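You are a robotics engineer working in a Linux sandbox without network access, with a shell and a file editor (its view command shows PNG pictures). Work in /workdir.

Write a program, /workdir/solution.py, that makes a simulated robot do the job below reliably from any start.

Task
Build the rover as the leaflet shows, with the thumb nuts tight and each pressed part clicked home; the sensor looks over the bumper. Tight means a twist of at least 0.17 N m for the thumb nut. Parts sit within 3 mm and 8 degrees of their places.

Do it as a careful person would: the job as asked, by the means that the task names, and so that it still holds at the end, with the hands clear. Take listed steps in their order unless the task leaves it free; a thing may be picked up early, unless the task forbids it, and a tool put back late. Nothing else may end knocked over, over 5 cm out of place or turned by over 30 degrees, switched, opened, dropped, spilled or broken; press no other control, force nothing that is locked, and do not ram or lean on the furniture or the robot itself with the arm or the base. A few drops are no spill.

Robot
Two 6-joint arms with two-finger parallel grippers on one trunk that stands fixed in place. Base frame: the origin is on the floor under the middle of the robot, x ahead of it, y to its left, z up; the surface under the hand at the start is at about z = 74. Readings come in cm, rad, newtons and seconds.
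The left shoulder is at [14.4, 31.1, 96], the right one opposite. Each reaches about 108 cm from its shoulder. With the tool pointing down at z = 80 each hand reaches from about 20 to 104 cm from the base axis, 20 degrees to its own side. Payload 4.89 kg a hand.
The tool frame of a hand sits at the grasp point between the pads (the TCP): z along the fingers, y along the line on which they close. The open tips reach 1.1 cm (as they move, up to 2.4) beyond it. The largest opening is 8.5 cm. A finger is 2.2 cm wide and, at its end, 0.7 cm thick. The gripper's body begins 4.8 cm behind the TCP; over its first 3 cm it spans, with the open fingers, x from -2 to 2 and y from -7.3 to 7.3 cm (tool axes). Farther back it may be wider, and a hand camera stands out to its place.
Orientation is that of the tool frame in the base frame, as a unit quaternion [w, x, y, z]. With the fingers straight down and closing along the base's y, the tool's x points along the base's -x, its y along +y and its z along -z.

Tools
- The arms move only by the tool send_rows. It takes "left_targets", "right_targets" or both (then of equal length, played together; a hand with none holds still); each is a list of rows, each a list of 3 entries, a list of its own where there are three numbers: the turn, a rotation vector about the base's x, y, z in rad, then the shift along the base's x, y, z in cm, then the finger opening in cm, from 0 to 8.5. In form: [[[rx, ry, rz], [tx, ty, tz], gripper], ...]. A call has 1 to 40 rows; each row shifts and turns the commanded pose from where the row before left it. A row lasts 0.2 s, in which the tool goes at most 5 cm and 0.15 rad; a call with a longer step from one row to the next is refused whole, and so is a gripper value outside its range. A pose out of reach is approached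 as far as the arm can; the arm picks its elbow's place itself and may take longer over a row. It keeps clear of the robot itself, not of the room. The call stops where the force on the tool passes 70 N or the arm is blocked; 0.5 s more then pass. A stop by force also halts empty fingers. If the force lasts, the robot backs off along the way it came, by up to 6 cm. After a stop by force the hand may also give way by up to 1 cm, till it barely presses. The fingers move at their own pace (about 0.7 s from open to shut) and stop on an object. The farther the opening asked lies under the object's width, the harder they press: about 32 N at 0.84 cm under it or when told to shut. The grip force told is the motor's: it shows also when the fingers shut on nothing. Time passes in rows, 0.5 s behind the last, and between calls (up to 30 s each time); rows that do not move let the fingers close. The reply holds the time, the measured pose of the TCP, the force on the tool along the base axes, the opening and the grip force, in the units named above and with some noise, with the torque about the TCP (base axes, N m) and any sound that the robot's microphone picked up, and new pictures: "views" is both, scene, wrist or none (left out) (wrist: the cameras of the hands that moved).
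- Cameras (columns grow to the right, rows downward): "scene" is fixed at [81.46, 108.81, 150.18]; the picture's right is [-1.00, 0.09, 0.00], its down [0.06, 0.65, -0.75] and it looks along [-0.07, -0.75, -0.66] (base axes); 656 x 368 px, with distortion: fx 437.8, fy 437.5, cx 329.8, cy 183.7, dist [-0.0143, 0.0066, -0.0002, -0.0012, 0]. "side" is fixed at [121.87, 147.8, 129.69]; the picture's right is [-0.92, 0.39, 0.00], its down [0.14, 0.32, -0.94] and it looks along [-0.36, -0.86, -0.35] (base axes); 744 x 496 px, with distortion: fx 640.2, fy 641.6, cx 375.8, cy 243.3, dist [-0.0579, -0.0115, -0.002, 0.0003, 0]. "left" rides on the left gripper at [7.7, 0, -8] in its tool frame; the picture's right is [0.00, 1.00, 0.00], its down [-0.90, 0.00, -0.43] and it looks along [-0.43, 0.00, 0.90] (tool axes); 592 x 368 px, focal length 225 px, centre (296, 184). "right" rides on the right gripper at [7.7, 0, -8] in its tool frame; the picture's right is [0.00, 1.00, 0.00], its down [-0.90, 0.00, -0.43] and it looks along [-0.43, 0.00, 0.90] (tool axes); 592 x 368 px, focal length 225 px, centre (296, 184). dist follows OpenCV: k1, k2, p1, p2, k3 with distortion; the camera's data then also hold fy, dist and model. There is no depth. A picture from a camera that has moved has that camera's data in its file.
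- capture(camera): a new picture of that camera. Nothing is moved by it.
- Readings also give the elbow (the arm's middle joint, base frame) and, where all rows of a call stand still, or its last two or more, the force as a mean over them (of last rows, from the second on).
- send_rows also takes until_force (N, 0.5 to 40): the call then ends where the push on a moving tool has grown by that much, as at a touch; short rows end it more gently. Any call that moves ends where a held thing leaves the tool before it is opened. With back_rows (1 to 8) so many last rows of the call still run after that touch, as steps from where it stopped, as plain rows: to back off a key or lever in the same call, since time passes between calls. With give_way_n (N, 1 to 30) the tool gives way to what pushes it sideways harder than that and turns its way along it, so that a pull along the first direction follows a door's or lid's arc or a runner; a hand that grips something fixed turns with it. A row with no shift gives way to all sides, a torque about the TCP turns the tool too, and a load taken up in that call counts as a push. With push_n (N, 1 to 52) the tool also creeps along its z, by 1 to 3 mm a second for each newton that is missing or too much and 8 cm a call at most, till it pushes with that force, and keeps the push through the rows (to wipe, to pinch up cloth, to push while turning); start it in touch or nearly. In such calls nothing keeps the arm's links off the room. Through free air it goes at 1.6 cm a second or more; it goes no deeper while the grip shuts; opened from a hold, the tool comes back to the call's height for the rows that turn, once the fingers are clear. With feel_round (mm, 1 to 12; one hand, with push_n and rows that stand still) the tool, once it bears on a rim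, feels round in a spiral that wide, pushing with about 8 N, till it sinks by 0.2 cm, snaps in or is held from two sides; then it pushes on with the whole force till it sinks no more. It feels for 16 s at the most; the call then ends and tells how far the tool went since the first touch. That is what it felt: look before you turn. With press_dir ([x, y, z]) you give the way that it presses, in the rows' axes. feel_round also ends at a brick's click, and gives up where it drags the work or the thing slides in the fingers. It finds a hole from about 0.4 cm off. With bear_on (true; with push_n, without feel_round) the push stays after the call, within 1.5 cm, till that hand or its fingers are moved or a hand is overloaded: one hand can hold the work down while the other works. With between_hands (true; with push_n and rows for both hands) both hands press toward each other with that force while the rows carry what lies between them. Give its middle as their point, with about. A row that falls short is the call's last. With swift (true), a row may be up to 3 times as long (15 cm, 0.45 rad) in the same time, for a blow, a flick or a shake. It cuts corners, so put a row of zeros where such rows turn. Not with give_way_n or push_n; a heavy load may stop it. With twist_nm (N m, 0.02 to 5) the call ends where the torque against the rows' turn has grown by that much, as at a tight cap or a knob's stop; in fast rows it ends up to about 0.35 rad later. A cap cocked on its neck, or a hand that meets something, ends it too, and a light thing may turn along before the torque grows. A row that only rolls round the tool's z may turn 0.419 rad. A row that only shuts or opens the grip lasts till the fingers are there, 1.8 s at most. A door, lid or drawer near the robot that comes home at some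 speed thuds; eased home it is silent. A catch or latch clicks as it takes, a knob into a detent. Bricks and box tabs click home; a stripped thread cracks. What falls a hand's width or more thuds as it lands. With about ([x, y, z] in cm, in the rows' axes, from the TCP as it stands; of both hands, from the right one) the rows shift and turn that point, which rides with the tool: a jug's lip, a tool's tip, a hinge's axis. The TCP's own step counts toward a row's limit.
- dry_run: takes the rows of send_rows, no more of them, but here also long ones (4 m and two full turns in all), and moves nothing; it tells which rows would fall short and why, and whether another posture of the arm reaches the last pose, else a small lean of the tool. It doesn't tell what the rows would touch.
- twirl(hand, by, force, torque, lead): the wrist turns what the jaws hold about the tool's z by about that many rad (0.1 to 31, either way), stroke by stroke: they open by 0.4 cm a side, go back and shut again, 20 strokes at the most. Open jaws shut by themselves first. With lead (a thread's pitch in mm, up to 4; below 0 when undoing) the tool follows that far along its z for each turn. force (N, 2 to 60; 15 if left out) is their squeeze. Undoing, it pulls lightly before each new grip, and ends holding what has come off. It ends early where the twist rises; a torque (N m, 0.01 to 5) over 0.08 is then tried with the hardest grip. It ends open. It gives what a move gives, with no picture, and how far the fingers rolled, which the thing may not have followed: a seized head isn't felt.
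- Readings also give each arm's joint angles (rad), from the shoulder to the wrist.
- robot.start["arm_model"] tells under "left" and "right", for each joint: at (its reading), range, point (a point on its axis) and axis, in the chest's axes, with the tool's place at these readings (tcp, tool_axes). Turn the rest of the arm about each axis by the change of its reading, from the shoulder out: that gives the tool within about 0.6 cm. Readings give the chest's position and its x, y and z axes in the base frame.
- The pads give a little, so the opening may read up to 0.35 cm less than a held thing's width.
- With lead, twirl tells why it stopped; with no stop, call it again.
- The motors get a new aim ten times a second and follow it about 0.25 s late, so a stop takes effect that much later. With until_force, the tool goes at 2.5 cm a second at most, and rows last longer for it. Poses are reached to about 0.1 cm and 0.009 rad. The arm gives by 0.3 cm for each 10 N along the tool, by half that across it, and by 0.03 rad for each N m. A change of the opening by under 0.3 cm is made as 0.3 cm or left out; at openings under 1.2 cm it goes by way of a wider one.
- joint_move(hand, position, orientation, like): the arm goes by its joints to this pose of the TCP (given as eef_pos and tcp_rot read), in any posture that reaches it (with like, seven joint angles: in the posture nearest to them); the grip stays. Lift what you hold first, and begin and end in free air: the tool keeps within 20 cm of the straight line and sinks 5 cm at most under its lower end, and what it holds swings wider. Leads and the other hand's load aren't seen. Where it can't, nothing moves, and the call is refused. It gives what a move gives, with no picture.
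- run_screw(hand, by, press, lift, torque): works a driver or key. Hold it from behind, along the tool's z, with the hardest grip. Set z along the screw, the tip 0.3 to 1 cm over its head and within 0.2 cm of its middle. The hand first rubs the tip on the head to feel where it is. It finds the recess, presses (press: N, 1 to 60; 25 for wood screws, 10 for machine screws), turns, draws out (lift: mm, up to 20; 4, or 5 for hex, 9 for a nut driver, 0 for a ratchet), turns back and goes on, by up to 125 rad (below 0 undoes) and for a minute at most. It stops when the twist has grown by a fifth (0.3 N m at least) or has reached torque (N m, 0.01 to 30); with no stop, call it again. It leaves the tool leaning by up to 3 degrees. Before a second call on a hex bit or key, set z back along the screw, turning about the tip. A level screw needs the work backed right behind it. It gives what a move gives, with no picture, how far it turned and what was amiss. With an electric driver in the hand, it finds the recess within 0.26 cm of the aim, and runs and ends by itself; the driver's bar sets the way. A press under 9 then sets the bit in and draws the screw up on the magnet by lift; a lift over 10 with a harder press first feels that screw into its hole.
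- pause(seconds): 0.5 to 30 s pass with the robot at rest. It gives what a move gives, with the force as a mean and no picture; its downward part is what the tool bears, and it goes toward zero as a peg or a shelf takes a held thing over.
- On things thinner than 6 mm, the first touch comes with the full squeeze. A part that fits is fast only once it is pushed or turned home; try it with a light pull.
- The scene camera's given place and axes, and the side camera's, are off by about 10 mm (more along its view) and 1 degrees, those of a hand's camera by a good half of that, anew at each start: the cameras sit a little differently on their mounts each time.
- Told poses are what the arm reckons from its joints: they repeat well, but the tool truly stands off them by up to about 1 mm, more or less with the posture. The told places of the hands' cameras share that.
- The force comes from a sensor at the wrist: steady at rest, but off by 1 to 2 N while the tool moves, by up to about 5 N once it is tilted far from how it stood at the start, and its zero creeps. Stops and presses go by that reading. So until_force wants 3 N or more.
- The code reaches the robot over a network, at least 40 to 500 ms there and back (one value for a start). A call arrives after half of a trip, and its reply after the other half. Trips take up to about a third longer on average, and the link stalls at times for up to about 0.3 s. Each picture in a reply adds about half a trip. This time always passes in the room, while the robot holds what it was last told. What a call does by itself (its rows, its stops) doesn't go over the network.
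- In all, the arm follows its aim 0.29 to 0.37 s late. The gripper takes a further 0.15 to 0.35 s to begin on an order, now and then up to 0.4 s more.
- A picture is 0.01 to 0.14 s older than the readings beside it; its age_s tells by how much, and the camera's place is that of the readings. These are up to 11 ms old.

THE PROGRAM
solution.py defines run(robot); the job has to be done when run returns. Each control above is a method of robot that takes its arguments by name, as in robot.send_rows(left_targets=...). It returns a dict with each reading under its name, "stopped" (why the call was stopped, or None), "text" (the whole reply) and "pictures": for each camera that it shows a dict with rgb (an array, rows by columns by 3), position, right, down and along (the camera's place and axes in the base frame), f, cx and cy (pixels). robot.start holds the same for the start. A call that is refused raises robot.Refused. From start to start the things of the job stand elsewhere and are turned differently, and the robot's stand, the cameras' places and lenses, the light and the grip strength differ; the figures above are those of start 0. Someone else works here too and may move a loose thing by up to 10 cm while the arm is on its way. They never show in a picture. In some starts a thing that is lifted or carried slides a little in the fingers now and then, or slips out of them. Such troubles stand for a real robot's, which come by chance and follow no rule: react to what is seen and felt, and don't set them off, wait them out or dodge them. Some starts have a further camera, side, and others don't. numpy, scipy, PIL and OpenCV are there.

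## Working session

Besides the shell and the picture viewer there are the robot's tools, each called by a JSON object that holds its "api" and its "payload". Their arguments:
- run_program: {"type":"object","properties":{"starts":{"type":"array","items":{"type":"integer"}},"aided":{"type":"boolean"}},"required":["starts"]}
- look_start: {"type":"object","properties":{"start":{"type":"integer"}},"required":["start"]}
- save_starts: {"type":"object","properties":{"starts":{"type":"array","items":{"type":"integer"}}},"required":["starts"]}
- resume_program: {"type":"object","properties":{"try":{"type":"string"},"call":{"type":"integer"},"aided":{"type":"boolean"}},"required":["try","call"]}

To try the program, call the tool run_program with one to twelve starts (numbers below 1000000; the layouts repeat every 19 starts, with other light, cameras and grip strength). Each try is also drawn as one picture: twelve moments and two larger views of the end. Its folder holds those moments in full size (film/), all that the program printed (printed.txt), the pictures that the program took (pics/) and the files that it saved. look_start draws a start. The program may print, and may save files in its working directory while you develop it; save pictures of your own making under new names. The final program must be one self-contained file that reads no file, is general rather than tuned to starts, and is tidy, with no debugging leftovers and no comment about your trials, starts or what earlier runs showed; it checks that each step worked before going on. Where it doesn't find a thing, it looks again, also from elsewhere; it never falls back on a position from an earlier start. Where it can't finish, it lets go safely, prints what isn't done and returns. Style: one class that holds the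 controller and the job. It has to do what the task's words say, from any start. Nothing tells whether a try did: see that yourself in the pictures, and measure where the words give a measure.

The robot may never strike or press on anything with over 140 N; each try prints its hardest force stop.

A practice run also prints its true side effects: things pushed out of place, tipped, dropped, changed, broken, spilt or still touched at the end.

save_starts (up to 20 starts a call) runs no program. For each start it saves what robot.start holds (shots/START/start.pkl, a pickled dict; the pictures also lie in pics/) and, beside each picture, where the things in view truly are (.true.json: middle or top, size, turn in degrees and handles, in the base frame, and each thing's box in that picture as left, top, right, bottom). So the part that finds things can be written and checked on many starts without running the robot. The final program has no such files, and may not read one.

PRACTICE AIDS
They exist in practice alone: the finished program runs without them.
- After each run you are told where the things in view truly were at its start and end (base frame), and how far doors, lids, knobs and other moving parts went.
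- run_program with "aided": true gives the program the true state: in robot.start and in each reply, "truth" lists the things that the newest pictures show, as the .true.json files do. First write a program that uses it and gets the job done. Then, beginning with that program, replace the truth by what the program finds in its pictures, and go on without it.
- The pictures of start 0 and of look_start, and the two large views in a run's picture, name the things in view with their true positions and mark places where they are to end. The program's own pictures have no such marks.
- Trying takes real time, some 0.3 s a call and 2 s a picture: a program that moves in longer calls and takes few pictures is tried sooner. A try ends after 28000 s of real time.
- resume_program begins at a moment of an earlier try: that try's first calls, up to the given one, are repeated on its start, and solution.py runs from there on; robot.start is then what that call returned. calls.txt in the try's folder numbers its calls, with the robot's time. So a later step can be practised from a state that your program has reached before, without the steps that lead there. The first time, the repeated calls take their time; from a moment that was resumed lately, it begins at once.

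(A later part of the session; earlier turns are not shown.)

{"api": "run_program", "payload": {"starts": [248,249,250,251,252,253,254,255,256,257,258,259]}}

```text
start 248: the program ran to its end; ended at 1676 s after 647 calls; force stops 0; side effects: none; picture: runs/040_start248/film.png
truly, at the start (base frame, cm): rover chassis middle [83.5, 30.6, 77.4], turned -142.0 degrees; gear motor middle [99.6, 31.8, 75.2], turned 65.0 degrees; gear motor middle [94.9, 40.3, 75.2], turned 62.0 degrees; rover battery middle [104.1, 60.0, 75.1], turned -164.0 degrees; spacer middle [66.9, 27.5, 75.8], turned -97.0 degrees; spacer middle [60.0, 24.6, 75.8], turned -165.0 degrees; spacer middle [58.0, 30.4, 75.8], turned -137.0 degrees; rover deck middle [71.6, 14.5, 76.3], turned -142.0 degrees; motor clip middle [92.9, 48.4, 75.5], turned -131.0 degrees; rover wheel middle [111.6, 51.8, 77.6], turned -49.0 degrees; motor clip middle [84.5, 48.3, 75.5], turned -109.0 degrees; rover wheel middle [107.2, 48.3, 77.6], turned -49.0 degrees; bumper middle [92.8, 59.8, 75.1], turned -116.0 degrees; thumb nut middle [57.4, 17.1, 74.6], turned -144.0 degrees; thumb nut middle [49.3, 14.4, 74.6], turned -144.0 degrees; thumb nut middle [43.2, 2.4, 74.6], turned -153.0 degrees
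truly, at the end (base frame, cm): rover chassis middle [82.9, 31.1, 77.4], turned -144.0 degrees; gear motor middle [79.6, 29.0, 76.8], turned -141.0 degrees; gear motor middle [86.0, 33.7, 76.8], turned -147.0 degrees; rover battery middle [85.6, 27.6, 76.5], turned 35.0 degrees; spacer middle [87.6, 24.8, 77.2], turned -146.0 degrees; spacer middle [76.3, 32.4, 77.2], turned 145.0 degrees; spacer middle [83.8, 37.7, 77.2], turned 159.0 degrees; rover deck middle [83.8, 30.0, 79.8], turned -144.0 degrees; motor clip middle [79.1, 28.7, 77.0], turned -143.0 degrees; rover wheel middle [88.5, 35.5, 76.8], turned -54.0 degrees; motor clip middle [86.4, 34.0, 77.0], turned -144.0 degrees; rover wheel middle [77.0, 27.2, 76.8], turned -54.0 degrees; bumper middle [78.3, 37.4, 76.6], turned -144.0 degrees; thumb nut middle [87.6, 24.7, 80.0], turned -178.0 degrees; thumb nut middle [83.7, 37.8, 80.0], turned -156.0 degrees; thumb nut middle [76.3, 32.3, 80.0], turned -143.0 degrees
Setback: the motor slipped out of the fingers.
Setback: the bumper slipped out of the fingers.
The rover is built.

start 249: the program ran to its end; ended at 1508 s after 563 calls; force stops 0; side effects: none; picture: runs/040_start249/film.png
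truly, at the start (base frame, cm): rover chassis middle [85.0, 31.7, 77.4], turned -155.0 degrees; gear motor middle [95.2, 41.5, 75.2], turned 41.0 degrees; gear motor middle [107.5, 32.4, 75.2], turned 35.0 degrees; rover battery middle [99.5, 59.4, 75.1], turned -142.0 degrees; spacer middle [69.3, 37.7, 75.8], turned -135.0 degrees; spacer middle [66.9, 27.3, 75.8], turned -134.0 degrees; spacer middle [62.8, 31.8, 75.8], turned -118.0 degrees; rover deck middle [74.5, 14.5, 76.3], turned -105.0 degrees; motor clip middle [95.3, 51.2, 75.5], turned -111.0 degrees; rover wheel middle [111.1, 55.1, 77.6], turned -28.0 degrees; motor clip middle [77.0, 44.4, 75.5], turned -132.0 degrees; rover wheel middle [108.2, 50.3, 77.6], turned -28.0 degrees; bumper middle [81.0, 52.2, 75.1], turned -131.0 degrees; thumb nut middle [58.6, 19.2, 74.6], turned -146.0 degrees; thumb nut middle [46.8, 16.3, 74.6], turned -131.0 degrees; thumb nut middle [46.3, 10.6, 74.6], turned -147.0 degrees
truly, at the end (base frame, cm): rover chassis middle [85.2, 31.8, 77.4], turned -155.0 degrees; gear motor middle [88.7, 33.9, 76.8], turned 22.0 degrees; gear motor middle [81.4, 30.5, 76.8], turned 28.0 degrees; rover battery middle [87.1, 27.9, 76.5], turned 25.0 degrees; spacer middle [88.5, 24.7, 77.2], turned 145.0 degrees; spacer middle [79.0, 34.5, 77.2], turned 169.0 degrees; spacer middle [87.2, 38.3, 77.2], turned -180.0 degrees; rover deck middle [85.7, 30.6, 79.8], turned -156.0 degrees; motor clip middle [80.9, 30.3, 77.0], turned -155.0 degrees; rover wheel middle [91.5, 35.2, 76.8], turned -65.0 degrees; motor clip middle [89.1, 34.0, 77.0], turned -156.0 degrees; rover wheel middle [78.6, 29.2, 76.8], turned 115.0 degrees; bumper middle [81.9, 39.0, 76.6], turned -155.0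 degrees; thumb nut middle [88.4, 24.7, 80.0], turned 170.0 degrees; thumb nut middle [87.3, 38.2, 80.0], turned -138.0 degrees; thumb nut middle [78.9, 34.4, 80.0], turned -138.0 degrees
The rover is built.

start 250: the program ran to its end; ended at 1305 s after 528 calls; force stops 0; side effects: none; picture: runs/040_start250/film.png
truly, at the start (base frame, cm): rover chassis middle [81.5, 32.4, 77.4], turned -145.0 degrees; gear motor middle [95.4, 43.5, 75.2], turned 63.0 degrees; gear motor middle [105.0, 38.9, 75.2], turned 45.0 degrees; rover battery middle [99.1, 56.3, 75.1], turned -139.0 degrees; spacer middle [64.9, 35.4, 75.8], turned -103.0 degrees; spacer middle [58.1, 27.6, 75.8], turned -113.0 degrees; spacer middle [53.0, 24.7, 75.8], turned -131.0 degrees; rover deck middle [70.2, 19.7, 76.3], turned -155.0 degrees; motor clip middle [87.7, 40.5, 75.5], turned -136.0 degrees; rover wheel middle [113.0, 53.5, 77.6], turned -62.0 degrees; motor clip middle [96.1, 35.2, 75.5], turned -154.0 degrees; rover wheel middle [107.9, 51.2, 77.6], turned -62.0 degrees; bumper middle [89.6, 58.7, 75.1], turned -148.0 degrees; thumb nut middle [50.7, 18.8, 74.6], turned -149.0 degrees; thumb nut middle [47.2, 14.3, 74.6], turned -129.0 degrees; thumb nut middle [45.7, 8.7, 74.6], turned -127.0 degrees
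truly, at the end (base frame, cm): rover chassis middle [81.4, 32.0, 77.4], turned -147.0 degrees; gear motor middle [84.6, 34.5, 76.8], turned 33.0 degrees; gear motor middle [77.9, 30.1, 76.8], turned 37.0 degrees; rover battery middle [83.7, 28.4, 76.5], turned 34.0 degrees; spacer middle [85.6, 25.5, 77.2], turned -163.0 degrees; spacer middle [74.8, 33.6, 77.2], turned -166.0 degrees; spacer middle [82.5, 38.8, 77.2], turned 177.0 degrees; rover deck middle [82.1, 30.8, 79.8], turned -147.0 degrees; motor clip middle [84.9, 34.8, 77.0], turned -147.0 degrees; rover wheel middle [87.2, 36.2, 76.8], turned -57.0 degrees; motor clip middle [77.4, 29.9, 77.0], turned -147.0 degrees; rover wheel middle [75.3, 28.4, 76.8], turned -57.0 degrees; bumper middle [77.1, 38.6, 76.6], turned -147.0 degrees; thumb nut middle [74.8, 33.7, 80.0], turned -159.0 degrees; thumb nut middle [82.5, 38.7, 80.0], turned -150.0 degrees; thumb nut middle [85.6, 25.5, 80.0], turned -126.0 degrees
The rover is built.

start 251: the program ran to its end; ended at 1287 s after 536 calls; force stops 0; side effects: none; picture: runs/040_start251/film.png
truly, at the start (base frame, cm): rover chassis middle [82.9, 27.6, 77.4], turned -162.0 degrees; gear motor middle [95.4, 44.0, 75.2], turned 68.0 degrees; gear motor middle [105.4, 35.7, 75.2], turned 16.0 degrees; rover battery middle [98.2, 57.4, 75.1], turned -143.0 degrees; spacer middle [71.1, 39.3, 75.8], turned -144.0 degrees; spacer middle [63.8, 32.0, 75.8], turned -128.0 degrees; spacer middle [66.1, 26.7, 75.8], turned -142.0 degrees; rover deck middle [69.2, 11.9, 76.3], turned -135.0 degrees; motor clip middle [95.8, 35.6, 75.5], turned -133.0 degrees; rover wheel middle [110.6, 52.3, 77.6], turned -69.0 degrees; motor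 clip middle [84.5, 47.0, 75.5], turned -123.0 degrees; rover wheel middle [105.3, 50.6, 77.6], turned -69.0 degrees; bumper middle [88.1, 57.4, 75.1], turned -151.0 degrees; thumb nut middle [58.7, 21.7, 74.6], turned -130.0 degrees; thumb nut middle [50.2, 20.6, 74.6], turned -137.0 degrees; thumb nut middle [45.2, 13.7, 74.6], turned -124.0 degrees
truly, at the end (base frame, cm): rover chassis middle [82.9, 27.7, 77.4], turned -162.0 degrees; gear motor middle [86.7, 29.3, 76.8], turned 15.0 degrees; gear motor middle [79.0, 26.8, 76.8], turned 21.0 degrees; rover battery middle [84.3, 23.6, 76.5], turned 18.0 degrees; spacer middle [85.3, 20.3, 77.2], turned 130.0 degrees; spacer middle [85.8, 33.9, 77.2], turned 150.0 degrees; spacer middle [77.1, 31.1, 77.2], turned 146.0 degrees; rover deck middle [83.4, 26.5, 79.8], turned -162.0 degrees; motor clip middle [78.5, 26.7, 77.0], turned -162.0 degrees; rover wheel middle [89.6, 30.3, 76.8], turned -72.0 degrees; motor clip middle [87.1, 29.4, 77.0], turned -162.0 degrees; rover wheel middle [76.0, 25.9, 76.8], turned -72.0 degrees; bumper middle [80.5, 35.2, 76.6], turned -162.0 degrees; thumb nut middle [85.3, 20.2, 80.0], turned 170.0 degrees; thumb nut middle [77.0, 31.0, 80.0], turned -166.0 degrees; thumb nut middle [85.8, 33.8, 80.0], turned -137.0 degrees
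The rover is built.

start 252: the program ran to its end; ended at 1521 s after 540 calls; force stops 0; side effects: none; picture: runs/040_start252/film.png
truly, at the start (base frame, cm): rover chassis middle [81.8, 32.7, 77.4], turned -139.0 degrees; gear motor middle [95.1, 27.9, 75.2], turned 35.0 degrees; gear motor middle [99.1, 36.5, 75.2], turned 58.0 degrees; rover battery middle [102.2, 58.8, 75.1], turned -111.0 degrees; spacer middle [63.5, 35.4, 75.8], turned -122.0 degrees; spacer middle [56.9, 27.8, 75.8], turned -103.0 degrees; spacer middle [60.3, 30.5, 75.8], turned -151.0 degrees; rover deck middle [70.6, 16.8, 76.3], turned -124.0 degrees; motor clip middle [92.7, 39.3, 75.5], turned -142.0 degrees; rover wheel middle [112.6, 56.3, 77.6], turned -38.0 degrees; motor clip middle [86.6, 43.3, 75.5], turned -99.0 degrees; rover wheel middle [108.8, 52.1, 77.6], turned -38.0 degrees; bumper middle [86.4, 53.0, 75.1], turned -121.0 degrees; thumb nut middle [52.9, 18.5, 74.6], turned -131.0 degrees; thumb nut middle [49.1, 14.7, 74.6], turned -140.0 degrees; thumb nut middle [41.9, 14.1, 74.6], turned -133.0 degrees
truly, at the end (base frame, cm): rover chassis middle [81.2, 32.4, 77.4], turned -140.0 degrees; gear motor middle [84.1, 35.2, 76.8], turned 40.0 degrees; gear motor middle [77.9, 30.1, 76.8], turned 43.0 degrees; rover battery middle [84.0, 29.1, 76.5], turned -140.0 degrees; spacer middle [86.2, 26.4, 77.2], turned 178.0 degrees; spacer middle [81.5, 39.1, 77.2], turned -155.0 degrees; spacer middle [74.4, 33.2, 77.2], turned 157.0 degrees; rover deck middle [82.1, 31.3, 79.8], turned -140.0 degrees; motor clip middle [77.5, 29.7, 77.0], turned -140.0 degrees; rover wheel middle [86.5, 37.2, 76.8], turned -50.0 degrees; motor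 clip middle [84.4, 35.5, 77.0], turned -139.0 degrees; rover wheel middle [75.5, 28.1, 76.8], turned 130.0 degrees; bumper middle [76.1, 38.4, 76.6], turned -140.0 degrees; thumb nut middle [86.3, 26.4, 80.0], turned 171.0 degrees; thumb nut middle [74.5, 33.2, 80.0], turned -163.0 degrees; thumb nut middle [81.5, 39.1, 80.0], turned -134.0 degrees
Setback: the fingers missed the nut.
The rover is built.

start 253: the program ran to its end; ended at 1554 s after 579 calls; force stops 0; side effects: none; picture: runs/040_start253/film.png
truly, at the start (base frame, cm): rover chassis middle [83.0, 30.6, 77.4], turned -158.0 degrees; gear motor middle [92.3, 42.7, 75.2], turned 48.0 degrees; gear motor middle [102.0, 34.4, 75.2], turned 71.0 degrees; rover battery middle [102.9, 62.3, 75.1], turned -144.0 degrees; spacer middle [65.1, 22.5, 75.8], turned -126.0 degrees; spacer middle [57.1, 28.7, 75.8], turned -121.0 degrees; spacer middle [67.8, 25.4, 75.8], turned -165.0 degrees; rover deck middle [75.8, 7.2, 76.3], turned -158.0 degrees; motor clip middle [97.5, 46.2, 75.5], turned -135.0 degrees; rover wheel middle [110.6, 52.9, 77.6], turned -64.0 degrees; motor clip middle [86.3, 49.3, 75.5], turned -161.0 degrees; rover wheel middle [105.4, 50.8, 77.6], turned -64.0 degrees; bumper middle [89.4, 59.7, 75.1], turned -130.0 degrees; thumb nut middle [52.6, 18.8, 74.6], turned -129.0 degrees; thumb nut middle [60.1, 20.6, 74.6], turned -131.0 degrees; thumb nut middle [41.7, 9.3, 74.6], turned -105.0 degrees
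truly, at the end (base frame, cm): rover chassis middle [83.1, 30.8, 77.4], turned -160.0 degrees; gear motor middle [86.8, 32.5, 76.8], turned 19.0 degrees; gear motor middle [79.2, 29.8, 76.8], turned 20.0 degrees; rover battery middle [84.6, 26.7, 76.5], turned 20.0 degrees; spacer middle [77.1, 34.0, 77.2], turned 158.0 degrees; spacer middle [85.8, 37.1, 77.2], turned 165.0 degrees; spacer middle [85.7, 23.5, 77.2], turned 131.0 degrees; rover deck middle [83.5, 29.5, 79.8], turned -161.0 degrees; motor clip middle [78.7, 29.6, 77.0], turned -160.0 degrees; rover wheel middle [89.7, 33.5, 76.8], turned -70.0 degrees; motor clip middle [87.2, 32.7, 77.0], turned -161.0 degrees; rover wheel middle [76.3, 28.8, 76.8], turned -70.0 degrees; bumper middle [80.5, 38.2, 76.6], turned -160.0 degrees; thumb nut middle [77.1, 33.9, 80.0], turned -142.0 degrees; thumb nut middle [85.7, 23.4, 80.0], turned -169.0 degrees; thumb nut middle [85.8, 37.0, 80.0], turned -109.0 degrees
The rover is built.

start 254: the program ran to its end; ended at 1303 s after 515 calls; force stops 0; side effects: none; picture: runs/040_start254/film.png
truly, at the start (base frame, cm): rover chassis middle [80.8, 26.9, 77.4], turned -123.0 degrees; gear motor middle [96.7, 44.7, 75.2], turned 24.0 degrees; gear motor middle [100.0, 34.1, 75.2], turned 16.0 degrees; rover battery middle [96.1, 57.1, 75.1], turned -128.0 degrees; spacer middle [69.9, 39.0, 75.8], turned -129.0 degrees; spacer middle [63.2, 35.0, 75.8], turned -148.0 degrees; spacer middle [58.5, 28.4, 75.8], turned -133.0 degrees; rover deck middle [67.9, 14.7, 76.3], turned -143.0 degrees; motor clip middle [83.2, 46.9, 75.5], turned -128.0 degrees; rover wheel middle [110.7, 56.5, 77.6], turned -28.0 degrees; motor clip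 middle [75.0, 44.8, 75.5], turned -147.0 degrees; rover wheel middle [107.8, 51.7, 77.6], turned -28.0 degrees; bumper middle [88.9, 58.0, 75.1], turned -141.0 degrees; thumb nut middle [51.4, 20.2, 74.6], turned -107.0 degrees; thumb nut middle [47.6, 13.8, 74.6], turned -130.0 degrees; thumb nut middle [47.6, -0.7, 74.6], turned -101.0 degrees
truly, at the end (base frame, cm): rover chassis middle [80.6, 26.8, 77.4], turned -124.0 degrees; gear motor middle [82.6, 30.3, 76.8], turned 53.0 degrees; gear motor middle [78.1, 23.6, 76.8], turned 60.0 degrees; rover battery middle [84.2, 24.3, 76.5], turned -124.0 degrees; spacer middle [87.1, 22.3, 77.2], turned 179.0 degrees; spacer middle [73.9, 25.8, 77.2], turned 167.0 degrees; spacer middle [79.0, 33.3, 77.2], turned -161.0 degrees; rover deck middle [81.7, 26.0, 79.8], turned -125.0 degrees; motor clip middle [77.8, 23.2, 77.0], turned -123.0 degrees; rover wheel middle [84.4, 32.9, 76.8], turned -34.0 degrees; motor clip middle [82.8, 30.7, 77.0], turned -124.0 degrees; rover wheel middle [76.4, 21.0, 76.8], turned 146.0 degrees; bumper middle [74.1, 31.1, 76.6], turned -124.0 degrees; thumb nut middle [73.9, 25.7, 80.0], turned -124.0 degrees; thumb nut middle [79.1, 33.3, 80.0], turned -141.0 degrees; thumb nut middle [87.1, 22.4, 80.0], turned -111.0 degrees
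The rover is built.

start 255: the program ran to its end; ended at 1413 s after 519 calls; force stops 0; side effects: none; picture: runs/040_start255/film.png
truly, at the start (base frame, cm): rover chassis middle [85.5, 32.0, 77.4], turned -161.0 degrees; gear motor middle [96.9, 43.3, 75.2], turned 48.0 degrees; gear motor middle [104.1, 38.1, 75.2], turned 32.0 degrees; rover battery middle [103.7, 61.9, 75.1], turned -168.0 degrees; spacer middle [70.6, 37.1, 75.8], turned -140.0 degrees; spacer middle [65.4, 37.3, 75.8], turned -152.0 degrees; spacer middle [55.2, 25.2, 75.8], turned -132.0 degrees; rover deck middle [67.6, 19.6, 76.3], turned -151.0 degrees; motor clip middle [82.3, 51.4, 75.5], turned -159.0 degrees; rover wheel middle [110.4, 52.2, 77.6], turned -39.0 degrees; motor clip middle [90.9, 51.2, 75.5], turned -133.0 degrees; rover wheel middle [106.7, 48.0, 77.6], turned -39.0 degrees; bumper middle [94.6, 63.6, 75.1], turned -118.0 degrees; thumb nut middle [48.9, 21.0, 74.6], turned -130.0 degrees; thumb nut middle [47.9, 15.1, 74.6], turned -134.0 degrees; thumb nut middle [43.3, 7.4, 74.6], turned -146.0 degrees
truly, at the end (base frame, cm): rover chassis middle [85.0, 32.1, 77.4], turned -164.0 degrees; gear motor middle [88.8, 33.6, 76.8], turned 16.0 degrees; gear motor middle [81.1, 31.4, 76.8], turned 16.0 degrees; rover battery middle [86.3, 27.9, 76.5], turned 16.0 degrees; spacer middle [87.2, 24.6, 77.2], turned 133.0 degrees; spacer middle [79.2, 35.6, 77.2], turned 128.0 degrees; spacer middle [88.1, 38.1, 77.2], turned 159.0 degrees; rover deck middle [85.4, 30.9, 79.8], turned -164.0 degrees; motor clip middle [89.3, 33.7, 77.0], turned -164.0 degrees; rover wheel middle [91.8, 34.5, 76.8], turned -73.0 degrees; motor clip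 middle [80.6, 31.2, 77.0], turned -163.0 degrees; rover wheel middle [78.1, 30.5, 76.8], turned 106.0 degrees; bumper middle [82.8, 39.7, 76.6], turned -164.0 degrees; thumb nut middle [88.1, 38.2, 80.0], turned -148.0 degrees; thumb nut middle [79.2, 35.6, 80.0], turned -155.0 degrees; thumb nut middle [87.2, 24.6, 80.0], turned -153.0 degrees
The rover is built.

start 256: the program ran to its end; ended at 1465 s after 615 calls; force stops 0; side effects: none; picture: runs/040_start256/film.png
truly, at the start (base frame, cm): rover chassis middle [83.1, 27.1, 77.4], turned -153.0 degrees; gear motor middle [97.7, 32.4, 75.2], turned 19.0 degrees; gear motor middle [102.4, 42.5, 75.2], turned 59.0 degrees; rover battery middle [100.8, 59.2, 75.1], turned -160.0 degrees; spacer middle [64.8, 32.0, 75.8], turned -155.0 degrees; spacer middle [62.7, 24.0, 75.8], turned -118.0 degrees; spacer middle [54.9, 24.7, 75.8], turned -125.0 degrees; rover deck middle [69.0, 14.1, 76.3], turned -126.0 degrees; motor clip middle [94.9, 48.0, 75.5], turned -122.0 degrees; rover wheel middle [112.4, 55.2, 77.6], turned -32.0 degrees; motor clip middle [87.4, 49.9, 75.5], turned -138.0 degrees; rover wheel middle [109.1, 50.6, 77.6], turned -32.0 degrees; bumper middle [84.0, 55.3, 75.1], turned -126.0 degrees; thumb nut middle [51.3, 18.5, 74.6], turned -157.0 degrees; thumb nut middle [57.4, 18.9, 74.6], turned -145.0 degrees; thumb nut middle [43.4, 7.9, 74.6], turned -154.0 degrees
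truly, at the end (base frame, cm): rover chassis middle [83.1, 27.0, 77.4], turned -154.0 degrees; gear motor middle [86.6, 29.1, 76.8], turned -64.0 degrees; gear motor middle [79.4, 25.5, 76.8], turned 30.0 degrees; rover battery middle [85.0, 23.1, 76.5], turned -154.0 degrees; spacer middle [86.6, 19.9, 77.3], turned 138.0 degrees; spacer middle [76.9, 29.4, 77.3], turned -162.0 degrees; spacer middle [85.1, 33.5, 77.3], turned 176.0 degrees; rover deck middle [80.9, 23.2, 81.2], turned -150.0 degrees; motor clip middle [79.0, 25.3, 77.0], turned -154.0 degrees; rover wheel middle [89.4, 30.5, 76.8], turned -63.0 degrees; motor clip middle [87.0, 29.3, 77.0], turned -153.0 degrees; rover wheel middle [76.6, 24.2, 76.8], turned 116.0 degrees; bumper middle [79.7, 34.0, 76.6], turned -154.0 degrees; thumb nut middle [51.3, 18.5, 74.6], turned -157.0 degrees; thumb nut middle [57.4, 18.9, 74.6], turned -145.0 degrees; thumb nut middle [43.4, 7.9, 74.6], turned -154.0 degrees
Setback: the motor slipped out of the fingers.
Setback: the motor slipped out of the fingers.
Setback: the deck slipped out of the fingers.
Setback: the left hand was stopped: stopped in row 6 (left hand): the force on the tool changed by as much as was asked; the commanded pose now lies on the row's line, as far along as the tool got.
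Setback: the left hand was stopped: stopped in row 5 (left hand): the force on the tool changed by as much as was asked; the commanded pose now lies on the row's line, as far along as the tool got.
Setback: the left hand was stopped: stopped in row 5 (left hand): the force on the tool changed by as much as was asked; the commanded pose now lies on the row's line, as far along as the tool got.
Setback: the left hand was stopped: stopped in row 5 (left hand): the force on the tool changed by as much as was asked; the commanded pose now lies on the row's line, as far along as the tool got.
Setback: the left hand was stopped: stopped in row 5 (left hand): the force on the tool changed by as much as was asked; the commanded pose now lies on the row's line, as far along as the tool got.
Stopped, as the deck could not be fitted. Not done: deck, nut, nut, nut, sensor, controller, beacon, antenna.

start 257: the program ran to its end; ended at 2081 s after 841 calls; force stops 0; side effects: none; picture: runs/040_start257/film.png
truly, at the start (base frame, cm): rover chassis middle [80.9, 32.3, 77.4], turned -148.0 degrees; gear motor middle [91.9, 40.2, 75.2], turned 64.0 degrees; gear motor middle [103.9, 37.1, 75.2], turned 81.0 degrees; rover battery middle [102.5, 59.7, 75.1], turned -117.0 degrees; spacer middle [63.9, 36.6, 75.8], turned -148.0 degrees; spacer middle [60.6, 33.4, 75.8], turned -129.0 degrees; spacer middle [59.2, 25.8, 75.8], turned -127.0 degrees; rover deck middle [69.1, 18.7, 76.3], turned -132.0 degrees; motor clip middle [92.2, 51.3, 75.5], turned -122.0 degrees; rover wheel middle [112.7, 51.4, 77.6], turned -65.0 degrees; motor clip middle [85.7, 50.4, 75.5], turned -147.0 degrees; rover wheel middle [107.5, 49.3, 77.6], turned -65.0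 degrees; bumper middle [93.9, 61.1, 75.1], turned -133.0 degrees; thumb nut middle [53.0, 19.4, 74.6], turned -129.0 degrees; thumb nut middle [48.4, 12.3, 74.6], turned -132.0 degrees; thumb nut middle [46.8, 17.9, 74.6], turned -153.0 degrees
truly, at the end (base frame, cm): rover chassis middle [91.0, 31.5, 77.4], turned -102.0 degrees; gear motor middle [91.6, 35.5, 76.8], turned 75.0 degrees; gear motor middle [89.8, 27.7, 76.8], turned 82.0 degrees; rover battery middle [95.3, 30.5, 76.5], turned -102.0 degrees; spacer middle [98.7, 29.8, 77.2], turned -171.0 degrees; spacer middle [87.1, 37.1, 77.2], turned 171.0 degrees; spacer middle [85.2, 28.1, 77.2], turned -126.0 degrees; rover deck middle [92.3, 31.2, 79.8], turned -102.0 degrees; motor clip middle [89.7, 27.2, 77.0], turned -102.0 degrees; rover wheel middle [92.3, 38.5, 76.8], turned -12.0 degrees; motor clip middle [91.7, 36.0, 77.0], turned -103.0 degrees; rover wheel middle [89.3, 24.7, 76.8], turned -10.0 degrees; bumper middle [83.4, 33.2, 76.6], turned -103.0 degrees; thumb nut middle [77.2, 36.1, 75.3], turned 5.0 degrees; thumb nut middle [85.2, 28.1, 80.0], turned 163.0 degrees; thumb nut middle [87.2, 37.1, 80.0], turned -164.0 degrees
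Setback: the wheel does not sit in its place.
Setback: the wheel does not sit in its place.
Setback: the spacer slipped out of the fingers.
Setback: the deck slipped out of the fingers.
Setback: the nut slipped out of the fingers.
Setback: there is no room to set the nut down.
Setback: the nut slipped out of the fingers.
Setback: there is no room to set the nut down.
Setback: there is no room to set the nut down.
Setback: there is no room to set the nut down.
Setback: the nut slipped out of the fingers.
Stopped, as the nut could not be fitted. Not done: nut, sensor, controller, beacon, antenna.

start 258: the program ran to its end; ended at 1347 s after 551 calls; force stops 0; side effects: none; picture: runs/040_start258/film.png
truly, at the start (base frame, cm): rover chassis middle [85.5, 29.2, 77.4], turned -141.0 degrees; gear motor middle [93.6, 42.5, 75.2], turned 70.0 degrees; gear motor middle [102.6, 34.0, 75.2], turned 38.0 degrees; rover battery middle [98.6, 56.9, 75.1], turned -146.0 degrees; spacer middle [63.3, 33.9, 75.8], turned -151.0 degrees; spacer middle [57.1, 28.1, 75.8], turned -116.0 degrees; spacer middle [53.7, 26.4, 75.8], turned -141.0 degrees; rover deck middle [68.8, 20.2, 76.3], turned -112.0 degrees; motor clip middle [84.5, 50.4, 75.5], turned -146.0 degrees; rover wheel middle [112.5, 54.4, 77.6], turned -62.0 degrees; motor clip middle [81.6, 44.8, 75.5], turned -156.0 degrees; rover wheel middle [107.5, 52.0, 77.6], turned -62.0 degrees; bumper middle [91.8, 57.6, 75.1], turned -134.0 degrees; thumb nut middle [49.8, 21.1, 74.6], turned -130.0 degrees; thumb nut middle [46.2, 17.6, 74.6], turned -133.0 degrees; thumb nut middle [43.8, 9.3, 74.6], turned -131.0 degrees
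truly, at the end (base frame, cm): rover chassis middle [85.4, 29.2, 77.4], turned -139.0 degrees; gear motor middle [88.3, 32.0, 76.8], turned 41.0 degrees; gear motor middle [82.2, 26.7, 76.8], turned 41.0 degrees; rover battery middle [88.3, 25.8, 76.5], turned -139.0 degrees; spacer middle [90.6, 23.1, 77.2], turned 158.0 degrees; spacer middle [78.7, 30.0, 77.2], turned -166.0 degrees; spacer middle [85.7, 36.0, 77.2], turned 158.0 degrees; rover deck middle [86.4, 28.1, 79.8], turned -140.0 degrees; motor clip middle [81.8, 26.5, 77.0], turned -139.0 degrees; rover wheel middle [90.7, 34.1, 76.8], turned -49.0 degrees; motor clip middle [88.6, 32.4, 77.0], turned -139.0 degrees; rover wheel middle [79.8, 24.7, 76.8], turned -49.0 degrees; bumper middle [80.3, 35.1, 76.6], turned -139.0 degrees; thumb nut middle [78.7, 29.9, 80.0], turned -151.0 degrees; thumb nut middle [85.7, 35.9, 80.0], turned -153.0 degrees; thumb nut middle [90.6, 23.2, 80.0], turned -148.0 degrees
The rover is built.

start 259: the program ran to its end; ended at 1470 s after 577 calls; force stops 0; side effects: none; picture: runs/040_start259/film.png
truly, at the start (base frame, cm): rover chassis middle [79.8, 31.9, 77.4], turned -118.0 degrees; gear motor middle [97.1, 45.1, 75.2], turned 62.0 degrees; gear motor middle [103.8, 40.3, 75.2], turned 77.0 degrees; rover battery middle [100.9, 58.5, 75.1], turned -144.0 degrees; spacer middle [69.1, 27.2, 75.8], turned -136.0 degrees; spacer middle [64.4, 29.4, 75.8], turned -125.0 degrees; spacer middle [57.5, 23.7, 75.8], turned -173.0 degrees; rover deck middle [66.7, 16.3, 76.3], turned -133.0 degrees; motor clip middle [95.6, 37.6, 75.5], turned -142.0 degrees; rover wheel middle [111.5, 53.1, 77.6], turned -71.0 degrees; motor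 clip middle [89.4, 42.3, 75.5], turned -115.0 degrees; rover wheel middle [106.1, 51.6, 77.6], turned -71.0 degrees; bumper middle [84.2, 52.1, 75.1], turned -108.0 degrees; thumb nut middle [50.9, 20.6, 74.6], turned -142.0 degrees; thumb nut middle [45.3, 16.0, 74.6], turned -144.0 degrees; thumb nut middle [47.5, 11.4, 74.6], turned -136.0 degrees
truly, at the end (base frame, cm): rover chassis middle [79.6, 31.8, 77.4], turned -119.0 degrees; gear motor middle [81.3, 35.5, 76.8], turned 58.0 degrees; gear motor middle [77.4, 28.5, 76.8], turned 64.0 degrees; rover battery middle [83.5, 29.8, 76.5], turned -119.0 degrees; spacer middle [86.5, 28.0, 77.2], turned 147.0 degrees; spacer middle [73.0, 30.2, 77.2], turned -159.0 degrees; spacer middle [77.6, 38.2, 77.2], turned 166.0 degrees; rover deck middle [80.8, 31.1, 79.8], turned -119.0 degrees; motor clip middle [77.2, 28.0, 77.0], turned -120.0 degrees; rover wheel middle [82.8, 38.2, 76.8], turned -29.0 degrees; motor clip middle [81.5, 35.9, 77.0], turned -119.0 degrees; rover wheel middle [75.9, 25.8, 76.8], turned -29.0 degrees; bumper middle [72.8, 35.6, 76.6], turned -119.0 degrees; thumb nut middle [73.1, 30.2, 80.0], turned -157.0 degrees; thumb nut middle [77.6, 38.2, 80.0], turned -147.0 degrees; thumb nut middle [86.5, 28.0, 80.0], turned -135.0 degrees
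The rover is built.
```

```bash
cd /workdir; for r in 256 257; do ls runs/040_start$r; ls runs/040_start$r/pics | wc -l; done; ls runs/040_start256/pics | tail -30 | tr '\n' ' '; tail -5 runs/040_start256/calls.txt | cut -c1-400; cat runs/040_start256/pics/$(ls runs/040_start256/pics | grep json | tail -1)
```

```text
calls.txt
film
film.png
pics
printed.txt
solution.py
318
calls.txt
film
film.png
pics
printed.txt
solution.py
400
625_left.json 625_left.png 629_left.json 629_left.png 637_left.json 637_left.png 639_left.json 639_left.png 641_left.json 641_left.png 642_left.json 642_left.png 644_left.json 644_left.png 646_left.json 646_left.png 648_left.json 648_left.png 650_left.json 650_left.png 652_left.json 652_left.png 654_left.json 654_left.png 657_left.json 657_left.png 659_left.json 659_left.png 662_left.json 662_left.png 611 1456.2 s send_rows
612 1457.5 s send_rows
613 1460.4 s send_rows
614 1462.4 s send_rows
615 1464.9 s send_rows
{"position": [91.36, 28.29, 91.71], "right": [0.5199, -0.8511, -0.073], "down": [-0.6154, -0.4325, 0.659], "along": [-0.5925, -0.2977, -0.7486], "f": 225.4, "cx": 296.0, "cy": 184.0, "age_s": 0.039}
```

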